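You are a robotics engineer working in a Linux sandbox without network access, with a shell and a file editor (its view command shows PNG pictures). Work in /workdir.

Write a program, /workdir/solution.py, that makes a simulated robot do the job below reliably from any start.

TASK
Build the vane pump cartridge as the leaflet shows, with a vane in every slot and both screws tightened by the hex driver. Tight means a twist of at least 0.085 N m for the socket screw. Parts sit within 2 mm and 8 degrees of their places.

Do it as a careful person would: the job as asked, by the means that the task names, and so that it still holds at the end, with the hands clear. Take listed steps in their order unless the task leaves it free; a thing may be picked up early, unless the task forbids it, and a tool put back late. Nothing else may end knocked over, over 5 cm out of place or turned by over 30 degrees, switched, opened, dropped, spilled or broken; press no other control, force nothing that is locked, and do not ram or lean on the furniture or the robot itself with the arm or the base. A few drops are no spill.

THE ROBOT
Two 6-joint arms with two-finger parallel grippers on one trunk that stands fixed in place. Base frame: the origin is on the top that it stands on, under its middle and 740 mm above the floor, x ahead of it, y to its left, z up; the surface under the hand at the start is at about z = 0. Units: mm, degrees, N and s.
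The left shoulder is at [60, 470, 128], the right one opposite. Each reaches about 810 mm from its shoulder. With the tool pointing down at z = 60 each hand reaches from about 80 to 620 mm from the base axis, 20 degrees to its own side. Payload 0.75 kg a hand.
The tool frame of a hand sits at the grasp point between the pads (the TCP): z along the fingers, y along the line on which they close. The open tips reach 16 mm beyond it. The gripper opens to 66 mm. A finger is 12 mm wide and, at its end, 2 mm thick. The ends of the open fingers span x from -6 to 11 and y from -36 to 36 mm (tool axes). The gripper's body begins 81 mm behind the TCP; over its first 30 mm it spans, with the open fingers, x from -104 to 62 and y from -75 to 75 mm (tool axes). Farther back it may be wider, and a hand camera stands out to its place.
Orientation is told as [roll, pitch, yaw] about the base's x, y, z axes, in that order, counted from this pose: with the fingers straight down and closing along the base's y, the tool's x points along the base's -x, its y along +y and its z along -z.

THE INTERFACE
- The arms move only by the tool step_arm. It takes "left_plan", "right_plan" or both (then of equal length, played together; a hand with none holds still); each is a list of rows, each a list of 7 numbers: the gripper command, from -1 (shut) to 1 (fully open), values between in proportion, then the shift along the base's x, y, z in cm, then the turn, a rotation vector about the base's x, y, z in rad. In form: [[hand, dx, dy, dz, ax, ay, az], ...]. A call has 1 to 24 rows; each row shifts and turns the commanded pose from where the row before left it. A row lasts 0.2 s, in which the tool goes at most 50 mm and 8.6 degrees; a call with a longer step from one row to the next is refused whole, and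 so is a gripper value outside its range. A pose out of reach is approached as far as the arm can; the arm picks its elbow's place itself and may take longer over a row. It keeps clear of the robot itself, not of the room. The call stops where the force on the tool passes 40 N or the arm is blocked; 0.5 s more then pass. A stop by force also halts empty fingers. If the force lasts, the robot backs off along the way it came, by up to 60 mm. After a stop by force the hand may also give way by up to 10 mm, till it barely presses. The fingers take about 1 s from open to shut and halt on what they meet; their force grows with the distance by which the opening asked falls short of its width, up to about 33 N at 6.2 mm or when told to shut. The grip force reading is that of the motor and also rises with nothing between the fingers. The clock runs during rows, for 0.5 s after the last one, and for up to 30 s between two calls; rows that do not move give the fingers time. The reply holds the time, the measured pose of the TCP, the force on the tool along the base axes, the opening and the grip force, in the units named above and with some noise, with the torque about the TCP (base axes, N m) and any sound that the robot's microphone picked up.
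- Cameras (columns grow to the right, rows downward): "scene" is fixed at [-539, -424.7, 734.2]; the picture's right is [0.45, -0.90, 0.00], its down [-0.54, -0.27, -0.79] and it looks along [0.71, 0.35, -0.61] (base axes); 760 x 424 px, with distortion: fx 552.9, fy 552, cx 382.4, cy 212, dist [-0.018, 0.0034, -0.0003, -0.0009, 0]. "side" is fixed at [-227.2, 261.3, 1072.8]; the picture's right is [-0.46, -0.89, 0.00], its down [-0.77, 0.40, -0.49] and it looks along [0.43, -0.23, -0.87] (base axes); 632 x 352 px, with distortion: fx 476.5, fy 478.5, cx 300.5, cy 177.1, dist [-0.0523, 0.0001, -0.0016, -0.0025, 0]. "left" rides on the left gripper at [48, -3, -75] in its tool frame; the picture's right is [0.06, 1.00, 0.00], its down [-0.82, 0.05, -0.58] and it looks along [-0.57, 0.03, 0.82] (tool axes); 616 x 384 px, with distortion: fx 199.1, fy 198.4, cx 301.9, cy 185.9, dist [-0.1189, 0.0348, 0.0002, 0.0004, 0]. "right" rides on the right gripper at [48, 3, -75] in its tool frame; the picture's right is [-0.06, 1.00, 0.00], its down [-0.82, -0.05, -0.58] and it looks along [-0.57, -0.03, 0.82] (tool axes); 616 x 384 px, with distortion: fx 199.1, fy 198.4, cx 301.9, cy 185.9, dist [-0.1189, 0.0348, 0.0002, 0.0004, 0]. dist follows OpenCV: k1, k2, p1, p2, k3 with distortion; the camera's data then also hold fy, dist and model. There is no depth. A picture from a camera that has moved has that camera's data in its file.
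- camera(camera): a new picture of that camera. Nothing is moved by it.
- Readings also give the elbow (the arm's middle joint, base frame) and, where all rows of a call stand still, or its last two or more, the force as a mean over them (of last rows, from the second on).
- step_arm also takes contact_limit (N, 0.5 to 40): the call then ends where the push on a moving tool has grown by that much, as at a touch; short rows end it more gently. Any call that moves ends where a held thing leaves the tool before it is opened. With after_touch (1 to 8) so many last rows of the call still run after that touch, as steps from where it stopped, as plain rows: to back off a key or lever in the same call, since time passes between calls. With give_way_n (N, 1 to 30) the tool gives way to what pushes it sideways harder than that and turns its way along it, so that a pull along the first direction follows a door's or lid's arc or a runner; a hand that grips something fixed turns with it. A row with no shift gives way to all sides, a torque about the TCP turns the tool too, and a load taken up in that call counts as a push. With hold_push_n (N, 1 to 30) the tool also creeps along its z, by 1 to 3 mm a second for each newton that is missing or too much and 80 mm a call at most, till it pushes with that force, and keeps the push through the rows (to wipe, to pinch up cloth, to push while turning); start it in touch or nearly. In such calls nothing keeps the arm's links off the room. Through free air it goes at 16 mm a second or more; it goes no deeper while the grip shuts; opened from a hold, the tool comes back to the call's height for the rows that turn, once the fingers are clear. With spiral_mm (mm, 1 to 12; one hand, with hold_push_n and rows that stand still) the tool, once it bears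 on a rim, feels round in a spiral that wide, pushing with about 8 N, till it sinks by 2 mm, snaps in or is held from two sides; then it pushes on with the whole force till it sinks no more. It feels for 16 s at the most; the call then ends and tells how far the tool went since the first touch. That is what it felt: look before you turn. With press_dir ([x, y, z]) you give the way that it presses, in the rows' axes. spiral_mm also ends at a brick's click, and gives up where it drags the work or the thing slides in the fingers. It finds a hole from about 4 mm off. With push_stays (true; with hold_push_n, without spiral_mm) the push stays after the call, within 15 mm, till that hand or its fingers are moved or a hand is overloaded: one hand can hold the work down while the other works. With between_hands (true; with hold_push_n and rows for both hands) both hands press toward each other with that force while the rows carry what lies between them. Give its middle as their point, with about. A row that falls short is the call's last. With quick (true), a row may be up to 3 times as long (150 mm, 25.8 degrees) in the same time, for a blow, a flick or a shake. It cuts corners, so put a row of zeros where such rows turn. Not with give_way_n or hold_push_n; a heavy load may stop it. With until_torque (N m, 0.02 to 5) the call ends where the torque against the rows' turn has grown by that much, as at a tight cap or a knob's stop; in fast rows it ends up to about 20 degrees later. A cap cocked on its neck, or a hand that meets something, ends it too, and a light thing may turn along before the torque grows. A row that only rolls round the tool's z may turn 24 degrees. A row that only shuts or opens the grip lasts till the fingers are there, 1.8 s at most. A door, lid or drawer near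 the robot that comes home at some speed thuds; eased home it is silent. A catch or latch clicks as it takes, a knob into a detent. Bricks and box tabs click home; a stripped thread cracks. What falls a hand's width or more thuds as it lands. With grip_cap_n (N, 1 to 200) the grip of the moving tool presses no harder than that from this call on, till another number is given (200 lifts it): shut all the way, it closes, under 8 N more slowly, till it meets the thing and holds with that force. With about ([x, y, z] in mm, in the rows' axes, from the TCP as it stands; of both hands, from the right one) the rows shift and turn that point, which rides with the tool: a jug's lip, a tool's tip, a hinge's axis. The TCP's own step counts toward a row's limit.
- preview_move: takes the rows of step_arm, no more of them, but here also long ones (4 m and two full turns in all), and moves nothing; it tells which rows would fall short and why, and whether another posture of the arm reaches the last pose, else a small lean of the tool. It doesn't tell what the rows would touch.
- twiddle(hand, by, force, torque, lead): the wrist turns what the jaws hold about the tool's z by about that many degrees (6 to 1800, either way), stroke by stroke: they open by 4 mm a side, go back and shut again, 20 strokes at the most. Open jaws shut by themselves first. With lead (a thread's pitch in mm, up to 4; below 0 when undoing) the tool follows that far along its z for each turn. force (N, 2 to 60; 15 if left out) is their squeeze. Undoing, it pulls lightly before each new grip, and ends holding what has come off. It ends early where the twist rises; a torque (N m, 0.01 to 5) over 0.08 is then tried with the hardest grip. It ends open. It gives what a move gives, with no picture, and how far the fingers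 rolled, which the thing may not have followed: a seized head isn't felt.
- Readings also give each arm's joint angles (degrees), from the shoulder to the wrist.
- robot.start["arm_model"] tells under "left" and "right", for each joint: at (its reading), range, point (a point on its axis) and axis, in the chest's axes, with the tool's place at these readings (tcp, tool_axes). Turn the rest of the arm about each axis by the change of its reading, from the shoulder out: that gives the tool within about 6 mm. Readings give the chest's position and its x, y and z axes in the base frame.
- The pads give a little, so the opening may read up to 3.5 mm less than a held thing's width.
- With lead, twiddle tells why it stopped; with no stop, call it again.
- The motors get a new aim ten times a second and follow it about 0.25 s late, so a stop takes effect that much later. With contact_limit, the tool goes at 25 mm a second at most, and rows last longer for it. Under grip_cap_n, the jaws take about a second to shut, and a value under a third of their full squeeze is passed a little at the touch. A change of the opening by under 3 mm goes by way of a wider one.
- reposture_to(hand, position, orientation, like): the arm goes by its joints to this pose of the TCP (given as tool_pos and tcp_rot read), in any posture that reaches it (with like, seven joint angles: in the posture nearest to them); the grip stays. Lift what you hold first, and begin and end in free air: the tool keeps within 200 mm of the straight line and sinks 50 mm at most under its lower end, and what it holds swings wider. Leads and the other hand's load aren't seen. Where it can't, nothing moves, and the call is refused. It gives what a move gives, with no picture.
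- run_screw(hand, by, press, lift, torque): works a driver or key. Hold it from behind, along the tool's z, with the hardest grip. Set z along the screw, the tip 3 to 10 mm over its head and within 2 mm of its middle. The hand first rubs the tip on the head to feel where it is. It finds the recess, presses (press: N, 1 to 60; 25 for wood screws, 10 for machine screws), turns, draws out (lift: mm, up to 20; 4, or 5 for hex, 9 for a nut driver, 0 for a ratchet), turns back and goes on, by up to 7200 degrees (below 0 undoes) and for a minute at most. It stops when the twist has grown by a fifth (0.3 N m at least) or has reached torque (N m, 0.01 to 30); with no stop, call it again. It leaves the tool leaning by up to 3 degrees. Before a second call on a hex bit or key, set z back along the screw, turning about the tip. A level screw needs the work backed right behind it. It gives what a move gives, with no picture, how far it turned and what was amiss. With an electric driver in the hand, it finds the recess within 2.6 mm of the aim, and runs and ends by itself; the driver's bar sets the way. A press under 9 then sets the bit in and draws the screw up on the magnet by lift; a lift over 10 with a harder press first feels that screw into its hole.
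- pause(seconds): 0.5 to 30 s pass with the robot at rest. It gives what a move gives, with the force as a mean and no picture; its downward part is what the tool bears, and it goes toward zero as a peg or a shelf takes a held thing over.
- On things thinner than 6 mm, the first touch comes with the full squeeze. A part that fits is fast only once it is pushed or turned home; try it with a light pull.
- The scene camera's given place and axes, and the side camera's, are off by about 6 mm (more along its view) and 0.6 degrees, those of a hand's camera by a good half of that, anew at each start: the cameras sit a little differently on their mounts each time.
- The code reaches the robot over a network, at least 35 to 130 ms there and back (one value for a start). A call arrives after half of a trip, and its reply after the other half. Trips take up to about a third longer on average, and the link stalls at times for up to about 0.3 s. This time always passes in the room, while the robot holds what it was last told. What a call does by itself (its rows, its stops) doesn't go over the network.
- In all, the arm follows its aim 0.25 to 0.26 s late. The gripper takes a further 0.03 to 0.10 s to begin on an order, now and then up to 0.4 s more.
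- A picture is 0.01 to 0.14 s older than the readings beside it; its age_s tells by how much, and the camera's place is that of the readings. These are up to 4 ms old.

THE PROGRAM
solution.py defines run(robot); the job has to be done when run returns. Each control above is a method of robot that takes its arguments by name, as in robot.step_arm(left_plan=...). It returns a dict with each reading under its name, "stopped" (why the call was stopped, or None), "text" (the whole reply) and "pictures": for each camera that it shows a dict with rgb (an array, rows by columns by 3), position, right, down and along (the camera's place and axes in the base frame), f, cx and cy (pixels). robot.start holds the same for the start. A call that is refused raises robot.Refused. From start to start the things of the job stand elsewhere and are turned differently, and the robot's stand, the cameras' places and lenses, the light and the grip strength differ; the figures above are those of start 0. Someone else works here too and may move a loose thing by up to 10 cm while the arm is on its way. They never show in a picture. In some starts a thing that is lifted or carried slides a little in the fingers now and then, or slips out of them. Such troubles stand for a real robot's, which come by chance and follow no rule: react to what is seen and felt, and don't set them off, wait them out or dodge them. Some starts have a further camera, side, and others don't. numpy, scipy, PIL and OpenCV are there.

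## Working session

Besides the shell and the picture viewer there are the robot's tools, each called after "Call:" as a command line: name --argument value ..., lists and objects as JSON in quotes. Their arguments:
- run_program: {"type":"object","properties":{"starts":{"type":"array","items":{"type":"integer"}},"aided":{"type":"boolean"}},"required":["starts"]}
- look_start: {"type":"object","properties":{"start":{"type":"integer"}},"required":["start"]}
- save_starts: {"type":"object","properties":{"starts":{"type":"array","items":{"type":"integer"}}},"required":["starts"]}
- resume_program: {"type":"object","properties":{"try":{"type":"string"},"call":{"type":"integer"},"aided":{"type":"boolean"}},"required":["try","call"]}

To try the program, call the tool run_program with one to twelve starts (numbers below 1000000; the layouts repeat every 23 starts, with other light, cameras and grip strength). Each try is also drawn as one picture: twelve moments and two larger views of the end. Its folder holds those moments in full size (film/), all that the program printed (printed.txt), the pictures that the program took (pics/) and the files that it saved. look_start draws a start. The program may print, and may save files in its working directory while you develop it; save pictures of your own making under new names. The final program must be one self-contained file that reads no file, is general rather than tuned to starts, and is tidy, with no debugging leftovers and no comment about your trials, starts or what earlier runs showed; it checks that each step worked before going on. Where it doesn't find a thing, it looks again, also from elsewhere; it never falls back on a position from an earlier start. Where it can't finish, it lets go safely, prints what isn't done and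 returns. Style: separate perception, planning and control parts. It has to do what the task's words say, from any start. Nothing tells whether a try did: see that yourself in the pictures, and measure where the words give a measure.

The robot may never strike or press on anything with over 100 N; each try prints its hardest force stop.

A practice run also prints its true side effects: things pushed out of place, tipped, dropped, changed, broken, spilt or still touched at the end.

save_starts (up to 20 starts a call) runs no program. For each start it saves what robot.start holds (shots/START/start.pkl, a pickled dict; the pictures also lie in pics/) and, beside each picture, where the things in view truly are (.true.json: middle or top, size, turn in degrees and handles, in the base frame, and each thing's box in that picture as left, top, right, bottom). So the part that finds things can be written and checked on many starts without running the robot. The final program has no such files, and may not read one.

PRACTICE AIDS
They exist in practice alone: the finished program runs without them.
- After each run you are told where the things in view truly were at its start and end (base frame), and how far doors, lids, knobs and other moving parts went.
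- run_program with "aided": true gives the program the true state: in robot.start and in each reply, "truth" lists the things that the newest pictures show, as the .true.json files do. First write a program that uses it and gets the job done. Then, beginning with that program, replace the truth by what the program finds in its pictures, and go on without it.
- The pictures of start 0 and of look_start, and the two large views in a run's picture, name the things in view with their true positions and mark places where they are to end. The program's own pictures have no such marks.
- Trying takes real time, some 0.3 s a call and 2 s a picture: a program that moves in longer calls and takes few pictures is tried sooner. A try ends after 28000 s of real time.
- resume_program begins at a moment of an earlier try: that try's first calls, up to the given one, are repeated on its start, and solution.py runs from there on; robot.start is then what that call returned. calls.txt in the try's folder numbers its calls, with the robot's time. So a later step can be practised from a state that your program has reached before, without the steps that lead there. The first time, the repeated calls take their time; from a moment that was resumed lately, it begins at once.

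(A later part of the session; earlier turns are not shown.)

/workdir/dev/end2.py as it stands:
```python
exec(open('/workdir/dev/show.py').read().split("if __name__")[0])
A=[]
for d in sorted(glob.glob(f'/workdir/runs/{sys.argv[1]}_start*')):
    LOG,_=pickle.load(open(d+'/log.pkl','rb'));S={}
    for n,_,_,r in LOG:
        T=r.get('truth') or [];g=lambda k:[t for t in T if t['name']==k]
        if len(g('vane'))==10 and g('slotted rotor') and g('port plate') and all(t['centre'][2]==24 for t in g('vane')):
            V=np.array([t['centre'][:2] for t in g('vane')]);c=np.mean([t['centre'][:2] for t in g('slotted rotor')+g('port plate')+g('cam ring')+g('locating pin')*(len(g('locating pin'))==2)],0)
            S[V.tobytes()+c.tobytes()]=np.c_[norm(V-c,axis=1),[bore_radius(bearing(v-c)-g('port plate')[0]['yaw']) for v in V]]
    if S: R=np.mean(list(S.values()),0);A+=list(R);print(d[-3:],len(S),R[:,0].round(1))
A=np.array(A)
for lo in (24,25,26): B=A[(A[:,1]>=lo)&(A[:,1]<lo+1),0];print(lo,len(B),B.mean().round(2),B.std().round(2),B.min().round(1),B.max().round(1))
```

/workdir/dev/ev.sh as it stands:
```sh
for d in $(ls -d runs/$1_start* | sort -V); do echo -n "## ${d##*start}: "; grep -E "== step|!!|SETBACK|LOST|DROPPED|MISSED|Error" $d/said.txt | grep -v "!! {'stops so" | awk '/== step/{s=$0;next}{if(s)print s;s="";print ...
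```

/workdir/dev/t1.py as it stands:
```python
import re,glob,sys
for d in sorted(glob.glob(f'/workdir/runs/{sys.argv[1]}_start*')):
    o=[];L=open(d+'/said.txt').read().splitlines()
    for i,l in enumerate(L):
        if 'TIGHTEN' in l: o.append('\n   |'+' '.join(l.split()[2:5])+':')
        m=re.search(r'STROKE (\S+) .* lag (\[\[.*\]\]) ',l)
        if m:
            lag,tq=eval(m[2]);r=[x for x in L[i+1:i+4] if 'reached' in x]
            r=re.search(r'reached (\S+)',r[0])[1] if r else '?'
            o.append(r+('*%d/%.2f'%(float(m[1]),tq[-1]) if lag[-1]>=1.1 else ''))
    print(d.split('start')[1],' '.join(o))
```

```bash
cd /workdir && bash dev/ev.sh 045 2>&1 | tail -60
```

```text
## 115: 
## 116: 
## 117:  [5 rotor ] 127 LOST rotor
## 118: 
## 119:  [11 vane ] 387 MISSED vane True [17 top plate ] 556 LOST top plate
## 120:  [9 vane ] 262 MISSED vane True
## 121: 
## 122: 
## 123:  [17 top plate ] 413 LOST top plate 422 LOST top plate
## 124:  [20 tighten screw ] 787 SETBACK regrip 811 MISSED hex driver True 826 MISSED hex driver True 839 MISSED hex driver True 853 MISSED hex driver True 865 MISSED hex driver True
## 125:  [17 top plate ] 482 LOST top plate
## 126:  [7 vane ] 190 MISSED vane True
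```

```bash
cd /workdir && python3 dev/end2.py 045 2>&1 | tail -40; python3 dev/end.py 045 2>&1 | tail -30
```

```text
115 31 [17.9 18.7 18.2 18.6 18.  18.6 20.  20.1 18.6 18.3]
116 19 [18.3 19.  20.2 18.4 18.8 18.9 18.1 19.3 18.4 18.1]
117 22 [18.3 18.4 18.  18.2 18.4 18.3 18.1 18.4 18.3 18.3]
118 27 [18.8 18.  18.9 19.4 19.3 18.8 18.  17.6 18.6 19. ]
119 25 [18.6 18.3 18.7 18.3 19.4 18.3 18.9 18.6 18.7 20.5]
120 20 [18.7 18.6 18.2 18.1 20.2 18.1 18.7 18.9 18.4 18.6]
121 22 [18.9 18.4 18.5 20.  18.5 18.1 18.  18.4 18.6 18.7]
122 19 [18.2 17.9 17.9 18.3 18.6 17.5 18.4 18.4 18.8 18.7]
123 26 [18.5 18.2 18.6 18.2 18.2 18.3 18.  18.5 17.9 18. ]
124 35 [18.3 19.8 18.5 18.4 18.3 19.5 18.3 18.5 18.3 18.1]
125 49 [19.  18.2 19.3 18.  18.9 18.1 18.3 17.8 17.8 18.3]
126 20 [19.9 19.3 18.1 18.5 18.7 18.1 18.2 18.1 18.2 17.9]
24 48 18.41 0.31 17.5 19.0
25 30 18.59 0.55 17.8 20.0
26 42 18.64 0.74 17.6 20.5
115 cam 1,24,1.0 g pin0 1.3,24.0 g pin1 0.3,24.0 top 0,46,1.0 vanes 1113,10,17.9,20.5,{24.0},1,0
116 cam 1,24,1.0 g pin0 0.8,24.0 g pin1 0.7,24.0 top 1,46,0.0 vanes 913,10,18.2,20.4,{24.0},1,0
117 cam 0,24,-1.0 g pin0 1,24.0 g pin1 0.2,24.0 top 1,46,0.0 vanes 1056,10,17.2,19,{24.0},1,0
118 cam 0,24,-1.0 g pin0 0.5,24.0 g pin1 0.5,24.0 top 1,46,0.0 vanes 934,10,17.1,19.2,{24.0},1,0
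119 cam 1,24,-1.0 g pin0 0.8,24.0 g pin1 0.3,24.0 top 1,46,-1.0 vanes 1276,10,17.7,21.6,{24.0},2,0
120 cam 1,24,0.0 g pin0 1.2,24.0 g pin1 1.3,24.0 top 1.4,46,0.0 vanes 984,10,18.1,19.8,{24.0},2,0
121 cam 1,24,0.0 g pin0 1,24.0 g pin1 1,24.0 top 1,46,0.0 vanes 1018,10,18,19.8,{24.0},3,0
122 cam 1,24,1.0 g pin0 0.7,24.0 g pin1 1.4,24.0 top 1,46,1.0 vanes 937,10,17.9,18.4,{24.0},2,0
123 cam 0,24,0.0 g pin0 0.5,24.0 g pin1 0.5,24.0 top 1.4,46,0.0 vanes 892,10,17.5,18.8,{24.0},1,0
124 cam 0,24,0.0 g pin0 1,24.0 g pin1 0.3,24.0 top 1,46,0.0 vanes 1260,10,18.4,20.1,{24.0},1,0
125 cam 1,24,0.0 g pin0 0.8,24.0 g pin1 1.3,24.0 top 1,46,0.0 vanes 1264,10,17,19.8,{24.0},1,0
126 cam 1.4,24,0.0 g pin0 1,24.0 g pin1 0.4,24.0 top 1,46,0.0 vanes 1027,10,18.2,19.4,{24.0},2,0
```

```bash
cd /workdir && python3 dev/end3.py 045 2>&1 | tail -40; python3 dev/t1.py 045 2>&1 | tail -30
```

```text
24 -1 39 [18.31 18.31 18.46 18.46 33.38  0.26 -0.  ] [0.53 0.53 0.47 0.47 0.58 0.44 0.4 ]
24 1 9 [17.62 18.2  18.21 18.21 33.67  0.11  0.43] [0.47 0.77 0.34 0.34 0.67 0.31 0.53]
25.6 -1 46 [18.88 18.04 18.44 18.42 33.39  0.17 -0.95] [0.51 0.54 0.6  0.62 0.71 0.38 0.47]
25.6 1 26 [18.58 17.94 18.62 18.62 33.54  0.27 -0.66] [0.55 0.44 0.89 0.89 0.69 0.44 0.49]
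('045_start115', 332) [25.8  1.  18.3 18.3 20.5 20.5 33.   0.  -0.8]
('045_start115', 355) [27.   1.  17.9 18.6 20.  20.  34.   1.  -0.4]
('045_start120', 205) [27.   1.  19.5 18.1 20.3 20.3 33.   0.  -1.1]
('045_start125', 357) [27.   1.  18.7 17.9 20.1 20.1 33.   0.  -0.9]
   |0 195 315: 53.7 46.6 51.7 51.8 50.5 49.9 49.0*2048/0.26 50.2*2090/0.32 
   |1 30 165: 54.4 53.2 54.3 52.1 53.4 51.8 55.7 51.6 51.4 50.9 50.4 50.4 50.8 50.1*2179/0.22 50.0*2221/0.24
118 
   |0 75 315: 52.3 51.2 50.9 50.4 49.6 48.8 48.9*1938/0.23 49.0*1994/0.32 
   |1 30 270: 53.9 53.0 52.5 51.5 51.1 49.8 50.3 50.3*2050/0.30 50.2*2162/0.37
119 
   |0 195 315: 53.9 52.4 51.6 50.1 46.8 52.4 49.9*2028/0.27 48.0 49.4*2371/0.35 49.5*2399/0.31 
   |1 30 165: 57.8 53.9 52.7 53.4 52.3 56.0 52.3 51.2 51.8 50.4 51.2 50.3 49.9 49.7 49.9*2366/0.29 49.7*2422/0.33
120 
   |0 210 165: 54.0 53.2 56.4 53.2 52.9 52.0 53.7 50.8 51.2 52.2 50.9 51.4 49.7*2098/0.19 49.9*2154/0.22 
   |1 15 315: 53.6 52.6 52.4 51.0 50.7 52.3 49.3*1904/0.19 49.5*1932/0.29
121 
   |0 195 315: 52.3 51.1 50.1 49.2 49.9 49.1 49.3*1924/0.19 49.2*1966/0.31 
   |1 30 165: 54.0 53.6 54.4 53.0 52.8 54.0 51.8 51.0 51.0 50.3 50.7 52.1 49.7 49.7*2207/0.24 50.2*2221/0.27
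122 
   |0 165 315: 53.4 51.8 51.9 57.5 49.8 49.0 48.9*2014/0.25 49.5*2084/0.32 
   |1 30 195: 54.1 53.9 52.9 52.7 52.0 51.5 51.0 51.0 49.8 54.1 50.3*1992/0.21 50.2*2034/0.21
123 
   |0 30 315: 57.5 53.0 51.6 55.2 50.4 49.8 50.5*1918/0.19 50.8*1946/0.22 
   |1 30 315: 53.3 51.8 55.1 50.4 49.6 48.1 48.9*1918/0.26 46.5 49.1*2267/0.27
124 
   |0 195 315: 52.4 51.0 46.7 50.1 48.3 46.4 47.6 47.9*2246/0.23 44.9 44.9 44.8 44.6 44.0 44.0 43.6 
   |0 195 315: 49.7*2372/0.22 49.3*2414/0.26 
   |1 30 165: 53.9 52.3 53.3 53.0 52.7 52.6 51.9 52.2 55.6 51.9 50.6 51.4 50.6 50.2 50.1 50.9*2543/0.23 50.0*2557/0.26
125 
   |0 195 315: 53.8 52.3 53.8 50.7 49.7 48.4 47.0 49.3*2245/0.32 47.6 49.7*2602/0.31 48.5 49.7*2965/0.26 49.5*3007/0.26 
   |1 30 150: 54.9 52.6 55.4 53.6 52.9 52.4 51.8 52.1 51.5 51.0 51.0 50.1 50.5 52.2 52.2 49.5*2320/0.22 49.8*2334/0.27
126 
   |0 210 165: 57.6 53.7 53.4 55.1 52.7 50.7 52.4 52.1 54.0 50.8 50.5 53.0 49.8 50.2*2201/0.18 50.1*2263/0.27 
   |1 15 315: 54.9 54.2 53.4 52.6 51.7 50.0 50.1*1966/0.18 50.4*1994/0.31
```

```bash
cd /workdir && wc -l src/* && cat src/a_head.py src/b_shapes.py src/e_z_handling.py
```

```text
   226 src/a_head.py
   152 src/b_shapes.py
   243 src/c_vision.py
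    93 src/d_belief.py
   114 src/d_search.py
   126 src/d_w_held.py
   154 src/d_x_bench.py
   152 src/e_plan.py
   207 src/e_z_handling.py
   207 src/f_control.py
   602 src/g_job.py
    62 src/z_dev.py
  2338 total
"""Builds the vane pump cartridge with two arms.

The leaflet's order is: port plate, two pins, rotor, cam ring, ten vanes, top
plate, two screws. The hex driver then tightens the screws and is put back.

PERCEPTION  fits edge models of the parts to the pictures of the hand cameras
            and learns from each fit how far the arms' readings are off.
PLANNING    picks hands, grips and ways that are in reach and clear.
CONTROL     brings the soft arms to a pose by their readings, grips and presses.
THE JOB     takes the steps in order and checks each one before the next.

Lengths are in mm, angles in degrees; a pose is a 4 x 4 matrix.
"""
import itertools
from collections import Counter
from contextlib import suppress
from dataclasses import dataclass, field, replace
from functools import cached_property, partial

import cv2
import numpy as np
from numpy.linalg import inv, norm
from scipy.linalg import solve_triangular
from scipy.spatial.transform import Rotation


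class Trouble(Exception):
    """The job cannot be finished."""


class Setback(Exception):
    """An attempt at a step failed; the step can be tried again."""


class Lost(Setback):
    """The named thing is not where it was."""


class Dropped(Setback):
    """The thing in the hand has left the fingers."""


# ============================================================================
# GEOMETRY
# ============================================================================

UP = np.array([0.0, 0.0, 1.0])
DOWN = np.diag([-1.0, 1.0, -1.0, 1.0])  # the tool's axes with the fingers straight down


def frame(position=(0, 0, 0), turn=(0, 0, 0)):
    """The pose with this position and rotation vector."""
    pose = np.eye(4)
    pose[:3, :3] = cv2.Rodrigues(np.radians(np.array(turn, float)))[0]
    pose[:3, 3] = position
    return pose


def upright(x=0.0, y=0.0, z=0.0, yaw=0.0):
    return frame((x, y, z), (0, 0, yaw))


def nudged(pose, step):
    """The pose shifted by step[:3] and turned about its own origin by step[3:], in outer axes."""
    result = frame(pose[:3, 3] + step[:3], step[3:])
    result[:3, :3] = result[:3, :3] @ pose[:3, :3]
    return result


def step_between(start, end):
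    """The step that nudges one pose into the other."""
    turn = Rotation.from_matrix(end[:3, :3] @ start[:3, :3].T).as_rotvec(degrees=True)
    return np.r_[end[:3, 3] - start[:3, 3], turn]


def apart(pose, other, shift, turn):
    """Tells whether two poses differ by more than a level shift or a turn about the vertical."""
    step = step_between(pose, other)
    return norm(step[:2]) > shift or abs(step[5]) > turn


def offset(pose, other):
    """How far two poses of a disc differ in place and in tilt, as a length."""
    return norm((pose - other)[:3, 2:] * (DISC_RADIUS, 1))


def raised(pose, height):
    return upright(z=height) @ pose


def turned(pose, yaw):
    return nudged(pose, np.r_[0, 0, 0, 0, 0, yaw])


def carried(pose, points):
    """Points given in the pose's frame, in the outer frame."""
    return np.asarray(points) @ pose[:3, :3].T + pose[:3, 3]


def polar(radius, angle):
    angle = np.radians(angle)
    return np.stack([radius * np.cos(angle), radius * np.sin(angle)], -1)


def bearing(vector):
    return float(np.degrees(np.arctan2(vector[1], vector[0])))


def yaw_of(pose):
    return bearing(pose[:, 0])


def flattened(pose):
    """The pose standing upright on the bench."""
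    return upright(*pose[:2, 3], 0, yaw_of(pose))


def wrapped(angle, period=360.0):
    return (angle + period / 2) % period - period / 2


def symmetric_range(half, step):
    count = int(half / step)
    return step * np.arange(-count, count + 1)


def box_points(xs, ys, zs, step):
    axes = [np.linspace(low, high, 2 + int((high - low) / step)) for low, high in (xs, ys, zs)]
    points = np.array(list(itertools.product(*axes)))
    return points[((points == points[0]) | (points == points[-1])).any(1)]


def cylinder_points(radius, foot, top):
    return np.vstack([np.c_[polar(radius, np.arange(0, 360, 20)), np.full(18, z)] for z in (foot, top)])


# ============================================================================
# THE PARTS (each in its own frame: origin under its middle, z up)
# ============================================================================

DISC_RADIUS = 42.0
PORT_HEIGHT, SHAFT_RADIUS, SHAFT_TOP = 14.0, 8.0, 32.0
ROTOR_RADIUS, RING_HEIGHT = 23.45, 20.0
BORE_RADIUS, BORE_OVAL = 25.5, 1.5
FLANGE_HEIGHT, HUB_RADIUS, HUB_TOP = 10.0, 17.75, 23.0
RING_TOP = PORT_HEIGHT + RING_HEIGHT
STACK_TOP = RING_TOP + FLANGE_HEIGHT
PIN_HOLES = polar(34.3, np.array([45.0, 225.0]))
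SCREW_HOLES = polar(34.3, np.array([120.0, 300.0]))
SLOT_ANGLES = 36.0 * np.arange(10)

PIN_RADIUS, PIN_LENGTH = 4.0, 40.0
VANE_WIDTH, VANE_THICKNESS, VANE_HEIGHT = 11.0, 3.0, 20.0
SCREW_LENGTH, SHANK_LENGTH, SHANK_RADIUS, HEAD_RADIUS = 42.0, 36.0, 3.0, 5.0
DRIVER_LENGTH, BIT_LENGTH, HANDLE_LENGTH, BIT_RADIUS, HANDLE_RADIUS = 134.0, 62.0, 64.0, 2.8, 12.0

SOCKET_FLOOR = 4.0  # pins, vanes, screws and the driver stand this high in their holes
TRAY_SIZE, BLOCK_SIZE = (170.0, 72.0, 10.0), (210.0, 45.0, 18.0)
VANE_SOCKETS = [upright(34.0 * i, y, SOCKET_FLOOR, 90) for y in (-21, 21) for i in range(-2, 3)]
PIN_SOCKETS = [upright(x, 0, SOCKET_FLOOR) for x in (-85, -47)]
SCREW_SOCKETS = [upright(x, 0, SOCKET_FLOOR) for x in (-9, 29)]
DRIVER_SOCKET = upright(85, 0, SOCKET_FLOOR)
COLLAR_RADIUS, COLLAR_TOP = 8.4, 34.0

BODIES = {  # convex pieces that hold each part
    "port plate": [cylinder_points(DISC_RADIUS + 0.7, 0, PORT_HEIGHT)],
    "pin": [cylinder_points(PIN_RADIUS, 0, PIN_LENGTH)],
    "rotor": [cylinder_points(ROTOR_RADIUS + 0.5, 0, RING_HEIGHT)],
    "cam ring": [cylinder_points(DISC_RADIUS + 0.7, 0, RING_HEIGHT)],
    "vane": [box_points((-VANE_WIDTH / 2, VANE_WIDTH / 2), (-VANE_THICKNESS / 2, VANE_THICKNESS / 2),
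                        (0, VANE_HEIGHT), 30)],
    "top plate": [cylinder_points(DISC_RADIUS + 0.7, 0, FLANGE_HEIGHT),
                  cylinder_points(HUB_RADIUS, FLANGE_HEIGHT, HUB_TOP)],
    "screw": [cylinder_points(SHANK_RADIUS, 0, SHANK_LENGTH),
              cylinder_points(HEAD_RADIUS, SHANK_LENGTH, SCREW_LENGTH)],
    "hex driver": [cylinder_points(BIT_RADIUS, 0, BIT_LENGTH),
                   cylinder_points(HANDLE_RADIUS, BIT_LENGTH + 4, DRIVER_LENGTH)],
}


# ============================================================================
# THE ARMS' KINEMATICS
# ============================================================================

SHOULDERS = {"left": np.array([60.0, 470.0, 128.0]), "right": np.array([60.0, -470.0, 128.0])}
UPPER_ARM, ELBOW_OFFSET, FOREARM, HAND_LENGTH = 305.94, 11.31, 300.0, 200.0
JOINT_LOW = np.array([-175.0, -104.0, 2.0, -175.0, -105.0, -175.0])
JOINT_HIGH = np.array([175.0, 70.0, 178.0, 175.0, 126.0, 175.0])
TIP_X, TIP_Z = 3.4, 16.0  # the middle of the fingertips in the tool frame
SQUEEZE_SHIFT = np.array([0, -0.3, 0, 0, 0, 0])  # one finger gives more than the other


def wrist_of(tool):
    return tool[:3, 3] - HAND_LENGTH * tool[:3, 2]


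def joint_angles(side, tool):
    """Waist, shoulder, elbow, forearm roll, wrist pitch and wrist roll for a tool pose."""
    wrist = wrist_of(tool) - SHOULDERS[side]
    span = norm(wrist)
    at_shoulder, at_elbow = np.degrees(np.arccos(np.clip(
        [(UPPER_ARM ** 2 + span ** 2 - FOREARM ** 2) / (2 * UPPER_ARM * span),
         (UPPER_ARM ** 2 + FOREARM ** 2 - span ** 2) / (2 * UPPER_ARM * FOREARM)], -1, 1)))
    waist = bearing(wrist)
    shoulder = bearing((wrist[2], norm(wrist[:2]))) - at_shoulder - ELBOW_OFFSET
    elbow = 180 - at_elbow + ELBOW_OFFSET
    hand = (upright(yaw=waist) @ frame(turn=(0, shoulder + elbow - 90, 0))).T @ tool
    return np.array([waist, shoulder, elbow, bearing((-hand[2, 2], hand[1, 2])),
                     bearing((hand[0, 2], norm(hand[1:3, 2]))), bearing((-hand[0, 0], hand[0, 1]))])


def by_turns(centres, axes, point):
    """How a pose at the point is nudged by a degree about each of the axes, as columns."""
    axes = axes / norm(axes, axis=1, keepdims=True)
    return np.c_[np.radians(np.cross(axes, point - centres)), axes].T


def joint_jacobian(side, tool, point):
    waist, shoulder = joint_angles(side, tool)[:2]
    upper = upright(*SHOULDERS[side], waist) @ frame(turn=(0, shoulder + ELBOW_OFFSET, 0))
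    elbow, wrist = carried(upper, (0, 0, UPPER_ARM)), wrist_of(tool)
    axes = np.array([(0, 0, 1), upper[:3, 1], upper[:3, 1], wrist - elbow,
                     np.cross(wrist - elbow, tool[:3, 2]), tool[:3, 2]])
    return by_turns(np.array([SHOULDERS[side], SHOULDERS[side], elbow, wrist, wrist, wrist]), axes, point)


# ============================================================================
# PERCEPTION: EDGE MODELS
# An edge is an array of samples [point, tangent, facing]. A sample shows only
# from the side that it faces; one with no facing shows from everywhere.
# ============================================================================

EDGE_STEP = 2.0


def arc(radius, z, centre=(0, 0), span=(0, 360), oval=0.0, facing=0.0):
    count = max(2, round(np.radians(span[1] - span[0]) * radius / EDGE_STEP))
    angles = span[0] + (span[1] - span[0]) * (np.arange(count) + 0.5) / count
    radii = radius + oval * np.cos(np.radians(2 * angles))
    zero = np.zeros(count)
    return np.c_[polar(radii, angles) + centre, zero + z,
                 polar(1, angles + 90), zero, polar(facing, angles), zero]


def segment(start, end, facing=(0, 0, 0), step=EDGE_STEP):
    start, along = np.array(start, float), np.subtract(end, start)
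    count = max(1, round(norm(along) / step))
    shares = (np.arange(count)[:, None] + 0.5) / count
    return np.c_[start + shares * along, np.tile(np.r_[along / norm(along), facing], (count, 1))]


def placed(edges, pose):
    turn = pose[:3, :3].T
    return np.c_[carried(pose, edges[:, :3]), edges[:, 3:6] @ turn, edges[:, 6:9] @ turn, edges[:, 9:]]


def wall(top_edge, height):
    """An outer wall: its top edge, facing outward, with the wall's height as a last column."""
    return np.c_[top_edge, np.full(len(top_edge), height)]


@dataclass
class Shape:
    """What shows of a thing: plain edges, walls, and posts (x, y, radius, foot, top).

    Posts and drums are upright cylinders that hide what lies behind them; posts also
    show their outline.
    """
    edges: list = field(default_factory=list)
    walls: list = field(default_factory=list)
    posts: list = field(default_factory=list)
    drums: list = field(default_factory=list)

    def __add__(self, other):
        return Shape(self.edges + other.edges, self.walls + other.walls,
                     self.posts + other.posts, self.drums + other.drums)

    def at(self, pose):
        """The same shape, stood at an upright pose."""
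        def stood(cylinders):
            return [(*carried(pose, (x, y, 0))[:2], radius, foot + pose[2, 3], top + pose[2, 3])
                    for x, y, radius, foot, top in cylinders]
        return Shape([placed(e, pose) for e in self.edges], [placed(w, pose) for w in self.walls],
                     stood(self.posts), stood(self.drums))

    def seen_from(self, eye):
        """The samples [point, tangent] that show from a place in the shape's own frame."""
        samples = np.vstack(self.edges + [self._wall_edges(w, eye) for w in self.walls]
                            + [line for post in self.posts for line in self._outline(post, eye)])
        rays = eye - samples[:, :3]
        shows = ~samples[:, 6:].any(1) | ((samples[:, 6:] * rays).sum(1) > 0.08 * norm(rays, axis=1))
        for x, y, radius, _, top in self.posts + self.drums:
            to_axis = (x, y) - samples[:, :2]
            under_top = np.clip((top - samples[:, 2]) / np.maximum(rays[:, 2], 1e-6), 0, 1)
            nearest = (to_axis * rays[:, :2]).sum(1) / ((rays[:, :2] ** 2).sum(1) + 1e-9)
            miss = norm(to_axis - np.clip(nearest, 0, under_top)[:, None] * rays[:, :2], axis=1)
            shows &= (miss > radius - 0.1) | (samples[:, 2] > top - 0.5)
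        return samples[shows, :6]

    @staticmethod
    def _wall_edges(samples, eye):
        """A hidden wall shows its top alone; at a grazing angle top and foot blur, and both are left out."""
        rays = eye - samples[:, :3]
        width = (samples[:, 6:9] * rays).sum(1) * samples[:, 9] / (rays ** 2).sum(1)
        top = np.c_[samples[:, :6], np.zeros((len(samples), 3))]
        foot = top.copy()
        foot[:, 2] -= samples[:, 9]
        hidden, edge_on, plain = width < 0, width < 0.005, width > 0.02
        return np.vstack([top[hidden | plain], foot[edge_on & ~hidden | plain]])

    @staticmethod
    def _outline(post, eye):
        x, y, radius, foot, top = post
        to_eye = eye[:2] - (x, y)
        seen_length = (top - foot) * norm(to_eye) / norm(eye - (x, y, top))
        if norm(to_eye) < 1.5 * radius or seen_length < EDGE_STEP:
            return []
        spread = np.degrees(np.arccos(radius / norm(to_eye)))
        sides = polar(radius, bearing(to_eye) + np.array([-spread, spread])) + (x, y)
        step = EDGE_STEP * (top - foot) / seen_length
        return [segment((*side, foot), (*side, top), step=step) for side in sides]


def hole_mouths(z, pin_radius, screw_radius):
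    return ([arc(pin_radius, z, hole) for hole in PIN_HOLES]
            + [arc(screw_radius, z, hole) for hole in SCREW_HOLES])


def disc_wall(height, radius=DISC_RADIUS):
    return Shape(walls=[wall(arc(radius, height, facing=1), height)])


def slab(length, width, height, corner=4.0):
    """A block with cut corners."""
    x, y = length / 2 - 0.1, width / 2 - 0.1
    half = [(x, corner - y), (x, y - corner), (x - corner, y), (corner - x, y)]
    corners = np.c_[np.vstack([half, np.negative(half)]), np.full(8, height)]
    return Shape(walls=[wall(segment(a, b, np.cross(b - a, (0, 0, 1)) / norm(b - a), 3.0), height)
                        for a, b in zip(corners, np.roll(corners, -1, 0))])


def around(shape, angles):
    return sum((shape.at(upright(yaw=angle)) for angle in angles), Shape())


PORT_FACE = (Shape(hole_mouths(PORT_HEIGHT, 4.87, 4.04) + [arc(6.7, SHAFT_TOP)],
                   posts=[(0, 0, SHAFT_RADIUS, PORT_HEIGHT, SHAFT_TOP - 1)])
             + around(Shape([arc(r, PORT_HEIGHT, span=(27, 63)) for r in (18.4, 23.3)]
                            + [segment((*polar(19, a), PORT_HEIGHT), (*polar(23, a), PORT_HEIGHT))
                               for a in (25, 65)]), (0, 90, 180, 270)))
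RING_FACE = Shape(hole_mouths(RING_HEIGHT, 5.15, 4.27) + [arc(26.6, RING_HEIGHT, oval=BORE_OVAL)])
TOP_FACE = Shape(hole_mouths(FLANGE_HEIGHT, 5.07, 4.11) + [arc(HUB_RADIUS, HUB_TOP), arc(9.16, HUB_TOP)],
                 posts=[(0, 0, HUB_RADIUS, FLANGE_HEIGHT, HUB_TOP)])
ROTOR_BORE = Shape([arc(9.2, RING_HEIGHT)], drums=[(0, 0, ROTOR_RADIUS, 0, RING_HEIGHT)])
ROTOR_SLOTS = around(Shape([arc(ROTOR_RADIUS, RING_HEIGHT, span=(8, 28)),
                            segment((12.4, -1.5, RING_HEIGHT), (12.4, 1.5, RING_HEIGHT))]
                           + [segment((13, y, RING_HEIGHT), (23, y, RING_HEIGHT)) for y in (-2.42, 2.42)]),
                     SLOT_ANGLES)
SHAPES = {
    "port plate": PORT_FACE + disc_wall(PORT_HEIGHT),
    "cam ring": RING_FACE + disc_wall(RING_HEIGHT, 41.9)
    + Shape([arc(BORE_RADIUS, 1.0, oval=BORE_OVAL, facing=-1)]),
    "top plate": TOP_FACE + disc_wall(FLANGE_HEIGHT),
    "rotor": ROTOR_BORE + ROTOR_SLOTS
    + around(Shape([arc(ROTOR_RADIUS, 0, span=(8, 28), facing=1)]), SLOT_ANGLES),
    "vane block": slab(*TRAY_SIZE),
    "screw block": slab(*BLOCK_SIZE) + Shape(
        [arc(COLLAR_RADIUS, COLLAR_TOP)],
        posts=[(0, 0, COLLAR_RADIUS, BLOCK_SIZE[2], COLLAR_TOP)]).at(raised(DRIVER_SOCKET, -SOCKET_FLOOR)),
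    "pin": Shape([arc(3.07, PIN_LENGTH)], posts=[(0, 0, PIN_RADIUS, 14, PIN_LENGTH - 1)]),
    "screw": Shape([arc(4.8, SCREW_LENGTH)], posts=[(0, 0, SHANK_RADIUS, 14, SHANK_LENGTH)],
                   drums=[(0, 0, HEAD_RADIUS, SHANK_LENGTH, SCREW_LENGTH)]),
    "vane": Shape([segment((-4.5, y, VANE_HEIGHT), (4.5, y, VANE_HEIGHT)) for y in (-1.2, 1.2)]
                  + [segment((x, -1, VANE_HEIGHT), (x, 1, VANE_HEIGHT)) for x in (-5.1, 5.1)]),
    "hex driver": Shape(posts=[(0, 0, BIT_RADIUS, COLLAR_TOP, BIT_LENGTH)]),
}


# ============================================================================
# PLANNING: GRIPS, SEATS AND THE PLACE OF WORK
# ============================================================================

ALL_ROUND = range(0, 360, 30)
LEAN = 15.0  # a leaning hand reaches things that stand close to its shoulder


def grip_poses(tip_height, yaws, x=0.0, lean=0.0):
    """Poses of the tool, pointing down, with the middle of its fingertips at (x, 0, tip_height)."""
    return [upright(x, 0, tip_height, yaw) @ DOWN @ frame(turn=(0, lean, 0)) @ frame((-TIP_X, 0, -TIP_Z))
            for yaw in yaws]


def bore_radius(angle):
    return BORE_RADIUS + BORE_OVAL * np.cos(np.radians(2 * angle))


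def wall_grips(angles, lean=0.0):
    return [upright(yaw=angle) @ grip for angle in angles
            for grip in grip_poses(5 + lean / 10, (90, 270), (DISC_RADIUS + bore_radius(angle)) / 2, lean)]


@dataclass
class Handling:
    """How a part is taken and fitted."""
    grips: list  # poses of the tool in the part's frame
    spare_grips: list
    widths: tuple  # the range in which the opening reads with the part in the fingers
    opening: float  # of the fingers as they come down round the part and as they let go
    height: float
    drawn: float  # how deep it stands in its block
    mouth: float  # how high above its seat it first meets the cartridge
    plunge: float  # how far it is led on from there
    caught: float  # how much of that way shows that it has gone in
    overdrive: float  # how far the command may run ahead of the tool on that way


HANDLING = {
    "port plate": Handling(grip_poses(17, ALL_ROUND), grip_poses(18, ALL_ROUND, lean=LEAN),
                           (12, 18), 34, SHAFT_TOP, drawn=0, mouth=0, plunge=0, caught=0, overdrive=9),
    "pin": Handling(grip_poses(26, ALL_ROUND), [],
                    (5, 9), 22, PIN_LENGTH, drawn=14, mouth=10, plunge=10, caught=5.5, overdrive=6),
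    "rotor": Handling(grip_poses(8, SLOT_ANGLES + 18), grip_poses(8, SLOT_ANGLES + 18, lean=LEAN),
                      (42, 49), 60, RING_HEIGHT, drawn=0, mouth=18, plunge=18, caught=12, overdrive=8),
    "cam ring": Handling(wall_grips((45, 225)), wall_grips((0, 90, 135, 180, 270, 315)) + wall_grips((45, 225), LEAN),
                         (12, 21), 30, RING_HEIGHT, drawn=0, mouth=30, plunge=13, caught=10, overdrive=6),
    "vane": Handling(grip_poses(12, (0, 180)), [],
                     (0.8, 4), 14, VANE_HEIGHT, drawn=6, mouth=20, plunge=10, caught=4.5, overdrive=4),
    "top plate": Handling(grip_poses(13, ALL_ROUND), grip_poses(14, ALL_ROUND, lean=LEAN),
                          (32, 39), 52, HUB_TOP, drawn=0, mouth=10, plunge=10, caught=6.5, overdrive=7),
    "screw": Handling(grip_poses(33, range(0, 360, 15)), [],
                      (7, 11), 22, SCREW_LENGTH, drawn=14, mouth=30, plunge=29, caught=22, overdrive=5),
    "hex driver": Handling([grip @ frame((TIP_X, 0, 0)) for grip in grip_poses(84, range(15, 360, 30))], [],
                           (19, 26), 44, DRIVER_LENGTH, drawn=30, mouth=0, plunge=0, caught=0, overdrive=4),
}
REACH_WITH_DRIVER, REACH_WITH_PART = 515.0, 535.0  # from a shoulder, along the bench
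ROD_ASIDE = 22.0  # a held rod shows against the bare bench this far out from a screw's hole


def nearest_side(pose):
    return min(SHOULDERS, key=lambda side: norm(SHOULDERS[side] - pose[:3, 3]))


def seats(bench, kind, number):
    """The poses, all as good as each other, in which a part may end."""
    if kind == "pin":
        return [upright(*PIN_HOLES[number], SOCKET_FLOOR, yaw) for yaw in range(0, 360, 20)]
    if kind == "screw":
        return [upright(*SCREW_HOLES[number], PORT_HEIGHT, yaw) for yaw in range(0, 360, 20)]
    if kind == "vane":
        slot = bench.rotor @ upright(yaw=SLOT_ANGLES[number])
        to_ring = bore_radius(yaw_of(slot)) - slot[:2, 0] @ slot[:2, 3]
        return [slot @ upright(min(18.9, 6.2 + to_ring / 2), yaw=yaw) for yaw in (0, 180)]
    if kind == "rotor":
        return [upright(z=PORT_HEIGHT, yaw=yaw) for yaw in SLOT_ANGLES]
    return [upright(z=PORT_HEIGHT if kind == "cam ring" else RING_TOP, yaw=yaw) for yaw in (0, 180)]


def way_out(kind, seat):
    """The way, in a part's frame, back along which it enters. A vane with room to slide is drawn inward."""
    outward = bearing(seat[:, 3])
    slant = 0.15 if kind == "vane" and seat[2, 3] > SOCKET_FLOOR and bore_radius(outward) > 25.2 else 0
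    return seat[:3, :3].T @ np.r_[polar(slant, outward), 1]


def view_cost(tool):
    """Favours a tool pose, in the work's frame, that has the camera over the work's middle."""
    return norm(carried(tool, (40, 0, 0))[:2]) / 25


def work_spot(bench):
    """Where the port plate is best built on: clear of the rest, and in easy reach of its arms.

    On a new spot it is turned to have both screws equally far from the arm that tightens them.
    """
    plate = bench.pose("port plate")
    spots = np.vstack([plate[:2, 3], list(itertools.product(range(125, 251, 5), range(-160, 161, 5)))])
    cost = 0.03 * norm(spots - plate[:2, 3], axis=1) + 0.1 * np.maximum(0, 150 - spots[:, 0])
    cost[1:] += 8
    for name in set(THINGS) - {"port plate"}:
        pose = bench.pose(name)
        cost += np.maximum(0, norm(spots - SHOULDERS[nearest_side(pose)][:2], axis=1) - REACH_WITH_PART)
        x, y, radius, _, top = np.transpose(Shape(drums=bulk(bench, name, False)).at(pose).drums)[:, :, None]
        gaps = np.hypot(spots[:, 0] - x, spots[:, 1] - y) - radius - DISC_RADIUS
        cost += 1000 * (gaps.min(0) < 8) + 3 * np.maximum(0, 22 - gaps.min(0))
        cost += 0.5 * (np.maximum(0, 90 - gaps) * (top > 100)).max(0)
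    shoulder = SHOULDERS[nearest_side(bench.pose("screw block"))][:2]
    reach = norm(spots - shoulder, axis=1) + 15
    beside = polar(norm(SCREW_HOLES[0]) + ROD_ASIDE, yaw_of(plate) + bearing(SCREW_HOLES[0]))
    reach[0] = max(norm(spots[0] + sign * beside - shoulder) for sign in (-1, 1))
    best = (cost + np.maximum(0, reach - REACH_WITH_DRIVER)).argmin()
    return upright(*spots[best], 0, bearing(spots[best] - shoulder) + 90 - bearing(SCREW_HOLES[0])) if best else plate


def shifted(tool, back, aside):
    """The tool pose moved level: back, away from its camera, and aside, along its y."""
    return upright(*polar(back, bearing(tool[:, 1]) - 90) + polar(aside, bearing(tool[:, 1]))) @ tool


def inspection_views(bench, tool):
    """Tool poses, in the port plate's frame, that show the whole cartridge between the fingers."""
    yaw = bearing((inv(bench.pose("port plate")) @ tool)[:, 1]) - 90
    above = grip_poses(RING_TOP + HUB_TOP + 18, [yaw])[0]
    return [shifted(above, back, aside) for back, aside in ((10, 0), (20, 30), (20, -30))]


def side_views(held):
    """Shifts (back, aside) of a hand that let its camera see past the disc that it holds."""
    if abs(held[1, 3]) < 10:
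        return [(30, 70), (30, -70), (5, 70), (5, -70), (55, 45), (55, -45), (60, 0)]
    way = np.sign(held[1, 3])
    return [(30, 70 * way), (55, 45 * way), (5, 70 * way), (60, 0), (30, -70 * way)]


def shank_views(seat, tool):
    """Tool poses beside a screw's seat in which the held screw shows against the bare bench."""
    return [shifted(upright(*polar(ROD_ASIDE, bearing(seat[:, 3]) + turn)) @ tool, -12, 0) for turn in (0, 35, -35)]


def bit_pose(held, number, yaw, height, aside):
    """The upright tool pose, in the port plate's frame, with the bit's tip over a screw or out beside it."""
    hole = SCREW_HOLES[number]
    return upright(*polar(norm(hole) + aside, bearing(hole)), height, yaw) @ DOWN @ frame(-held[:3, 3])


def press_points(kind):
    """Where a fingertip presses a part home."""
    radius = {"rotor": 17, "cam ring": 34, "top plate": 13}.get(kind, 0)
    return [upright(*polar(radius, angle), HANDLING[kind].height) for angle in ((0, 180, 90, 270) if radius else [0])]


def taking_cost(planner, side, kind, pose):
    """How awkward it is to take a part that stands at this pose."""
    handling = HANDLING[kind]
    return min(planner.cost(side, pose @ grip, hand_points(handling.opening)) for grip in handling.grips)


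def tray_spot(bench, urge):
    """The nearest free place for the vane block at which all of its vanes are easy to take.

    urge counts against its present place.
    """
    pose, planner = bench.pose("vane block"), Planner(bench, "vane block")
    side, (length, width, height) = nearest_side(pose), TRAY_SIZE
    outline = box_points((-length / 2, length / 2), (-width / 2, width / 2), (0, height), 12)
    least_room = min(8.0, planner.room(pose, outline))
    low, high = min(pose[0, 3], 60), max(pose[0, 3], 230)

    def cost(shift):
        spot = upright(*shift) @ pose
        room = min(planner.room(upright(*share * shift) @ pose, outline) for share in (0.3, 0.6, 1))
        if room < least_room or not low <= spot[0, 3] <= high:
            return np.inf
        worst = max(taking_cost(planner, side, "vane", spot @ socket) for socket in bench.stock["vane"])
        return worst + (6 + 0.4 * norm(shift) if shift.any() else urge)

    shifts = [np.zeros(2)] + [polar(way, angle) for way in range(20, 101, 10) for angle in range(0, 360, 20)]
    return upright(*min(shifts, key=cost)) @ pose


def survey_pose(side, x, y, height=300):
    """The tool with its camera at a point, looking down and toward the middle of the bench."""
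    tool = upright(yaw=-90 * np.sign(SHOULDERS[side][1])) @ DOWN @ frame(turn=(0, 7, 0))
    return in_reach(side, frame((x, y, height) - (tool @ CAMERA_MOUNTS[side])[:3, 3]) @ tool, 0.95)


def survey_poses(side, second_round=False):
    views = (((60, 300), (110, 90), (210, 130), (280, 300)) if second_round
             else ((220, 380), (130, 270), (130, 160), (150, 50)))
    return [survey_pose(side, x, y * np.sign(SHOULDERS[side][1])) for x, y in views]


def search_poses(side, pose, fallen):
    """Views of the place where a thing was: close ones if it fell there, wide ones if it is gone."""
    outward = polar(1, bearing(SHOULDERS[side] - pose[:3, 3]))
    if fallen:
        return [survey_pose(side, *pose[:2, 3] + way * outward, height)
                for way, height in ((30, 200), (70, 220), (30, 260), (60, 300))]
    return sorted(survey_poses(side) + survey_poses(side, True),
                  key=lambda view: norm((view - pose)[:2, 3] - 90 * outward))


def rest_pose(side):
    return upright(250, 0.93 * SHOULDERS[side][1], 220) @ DOWN
```

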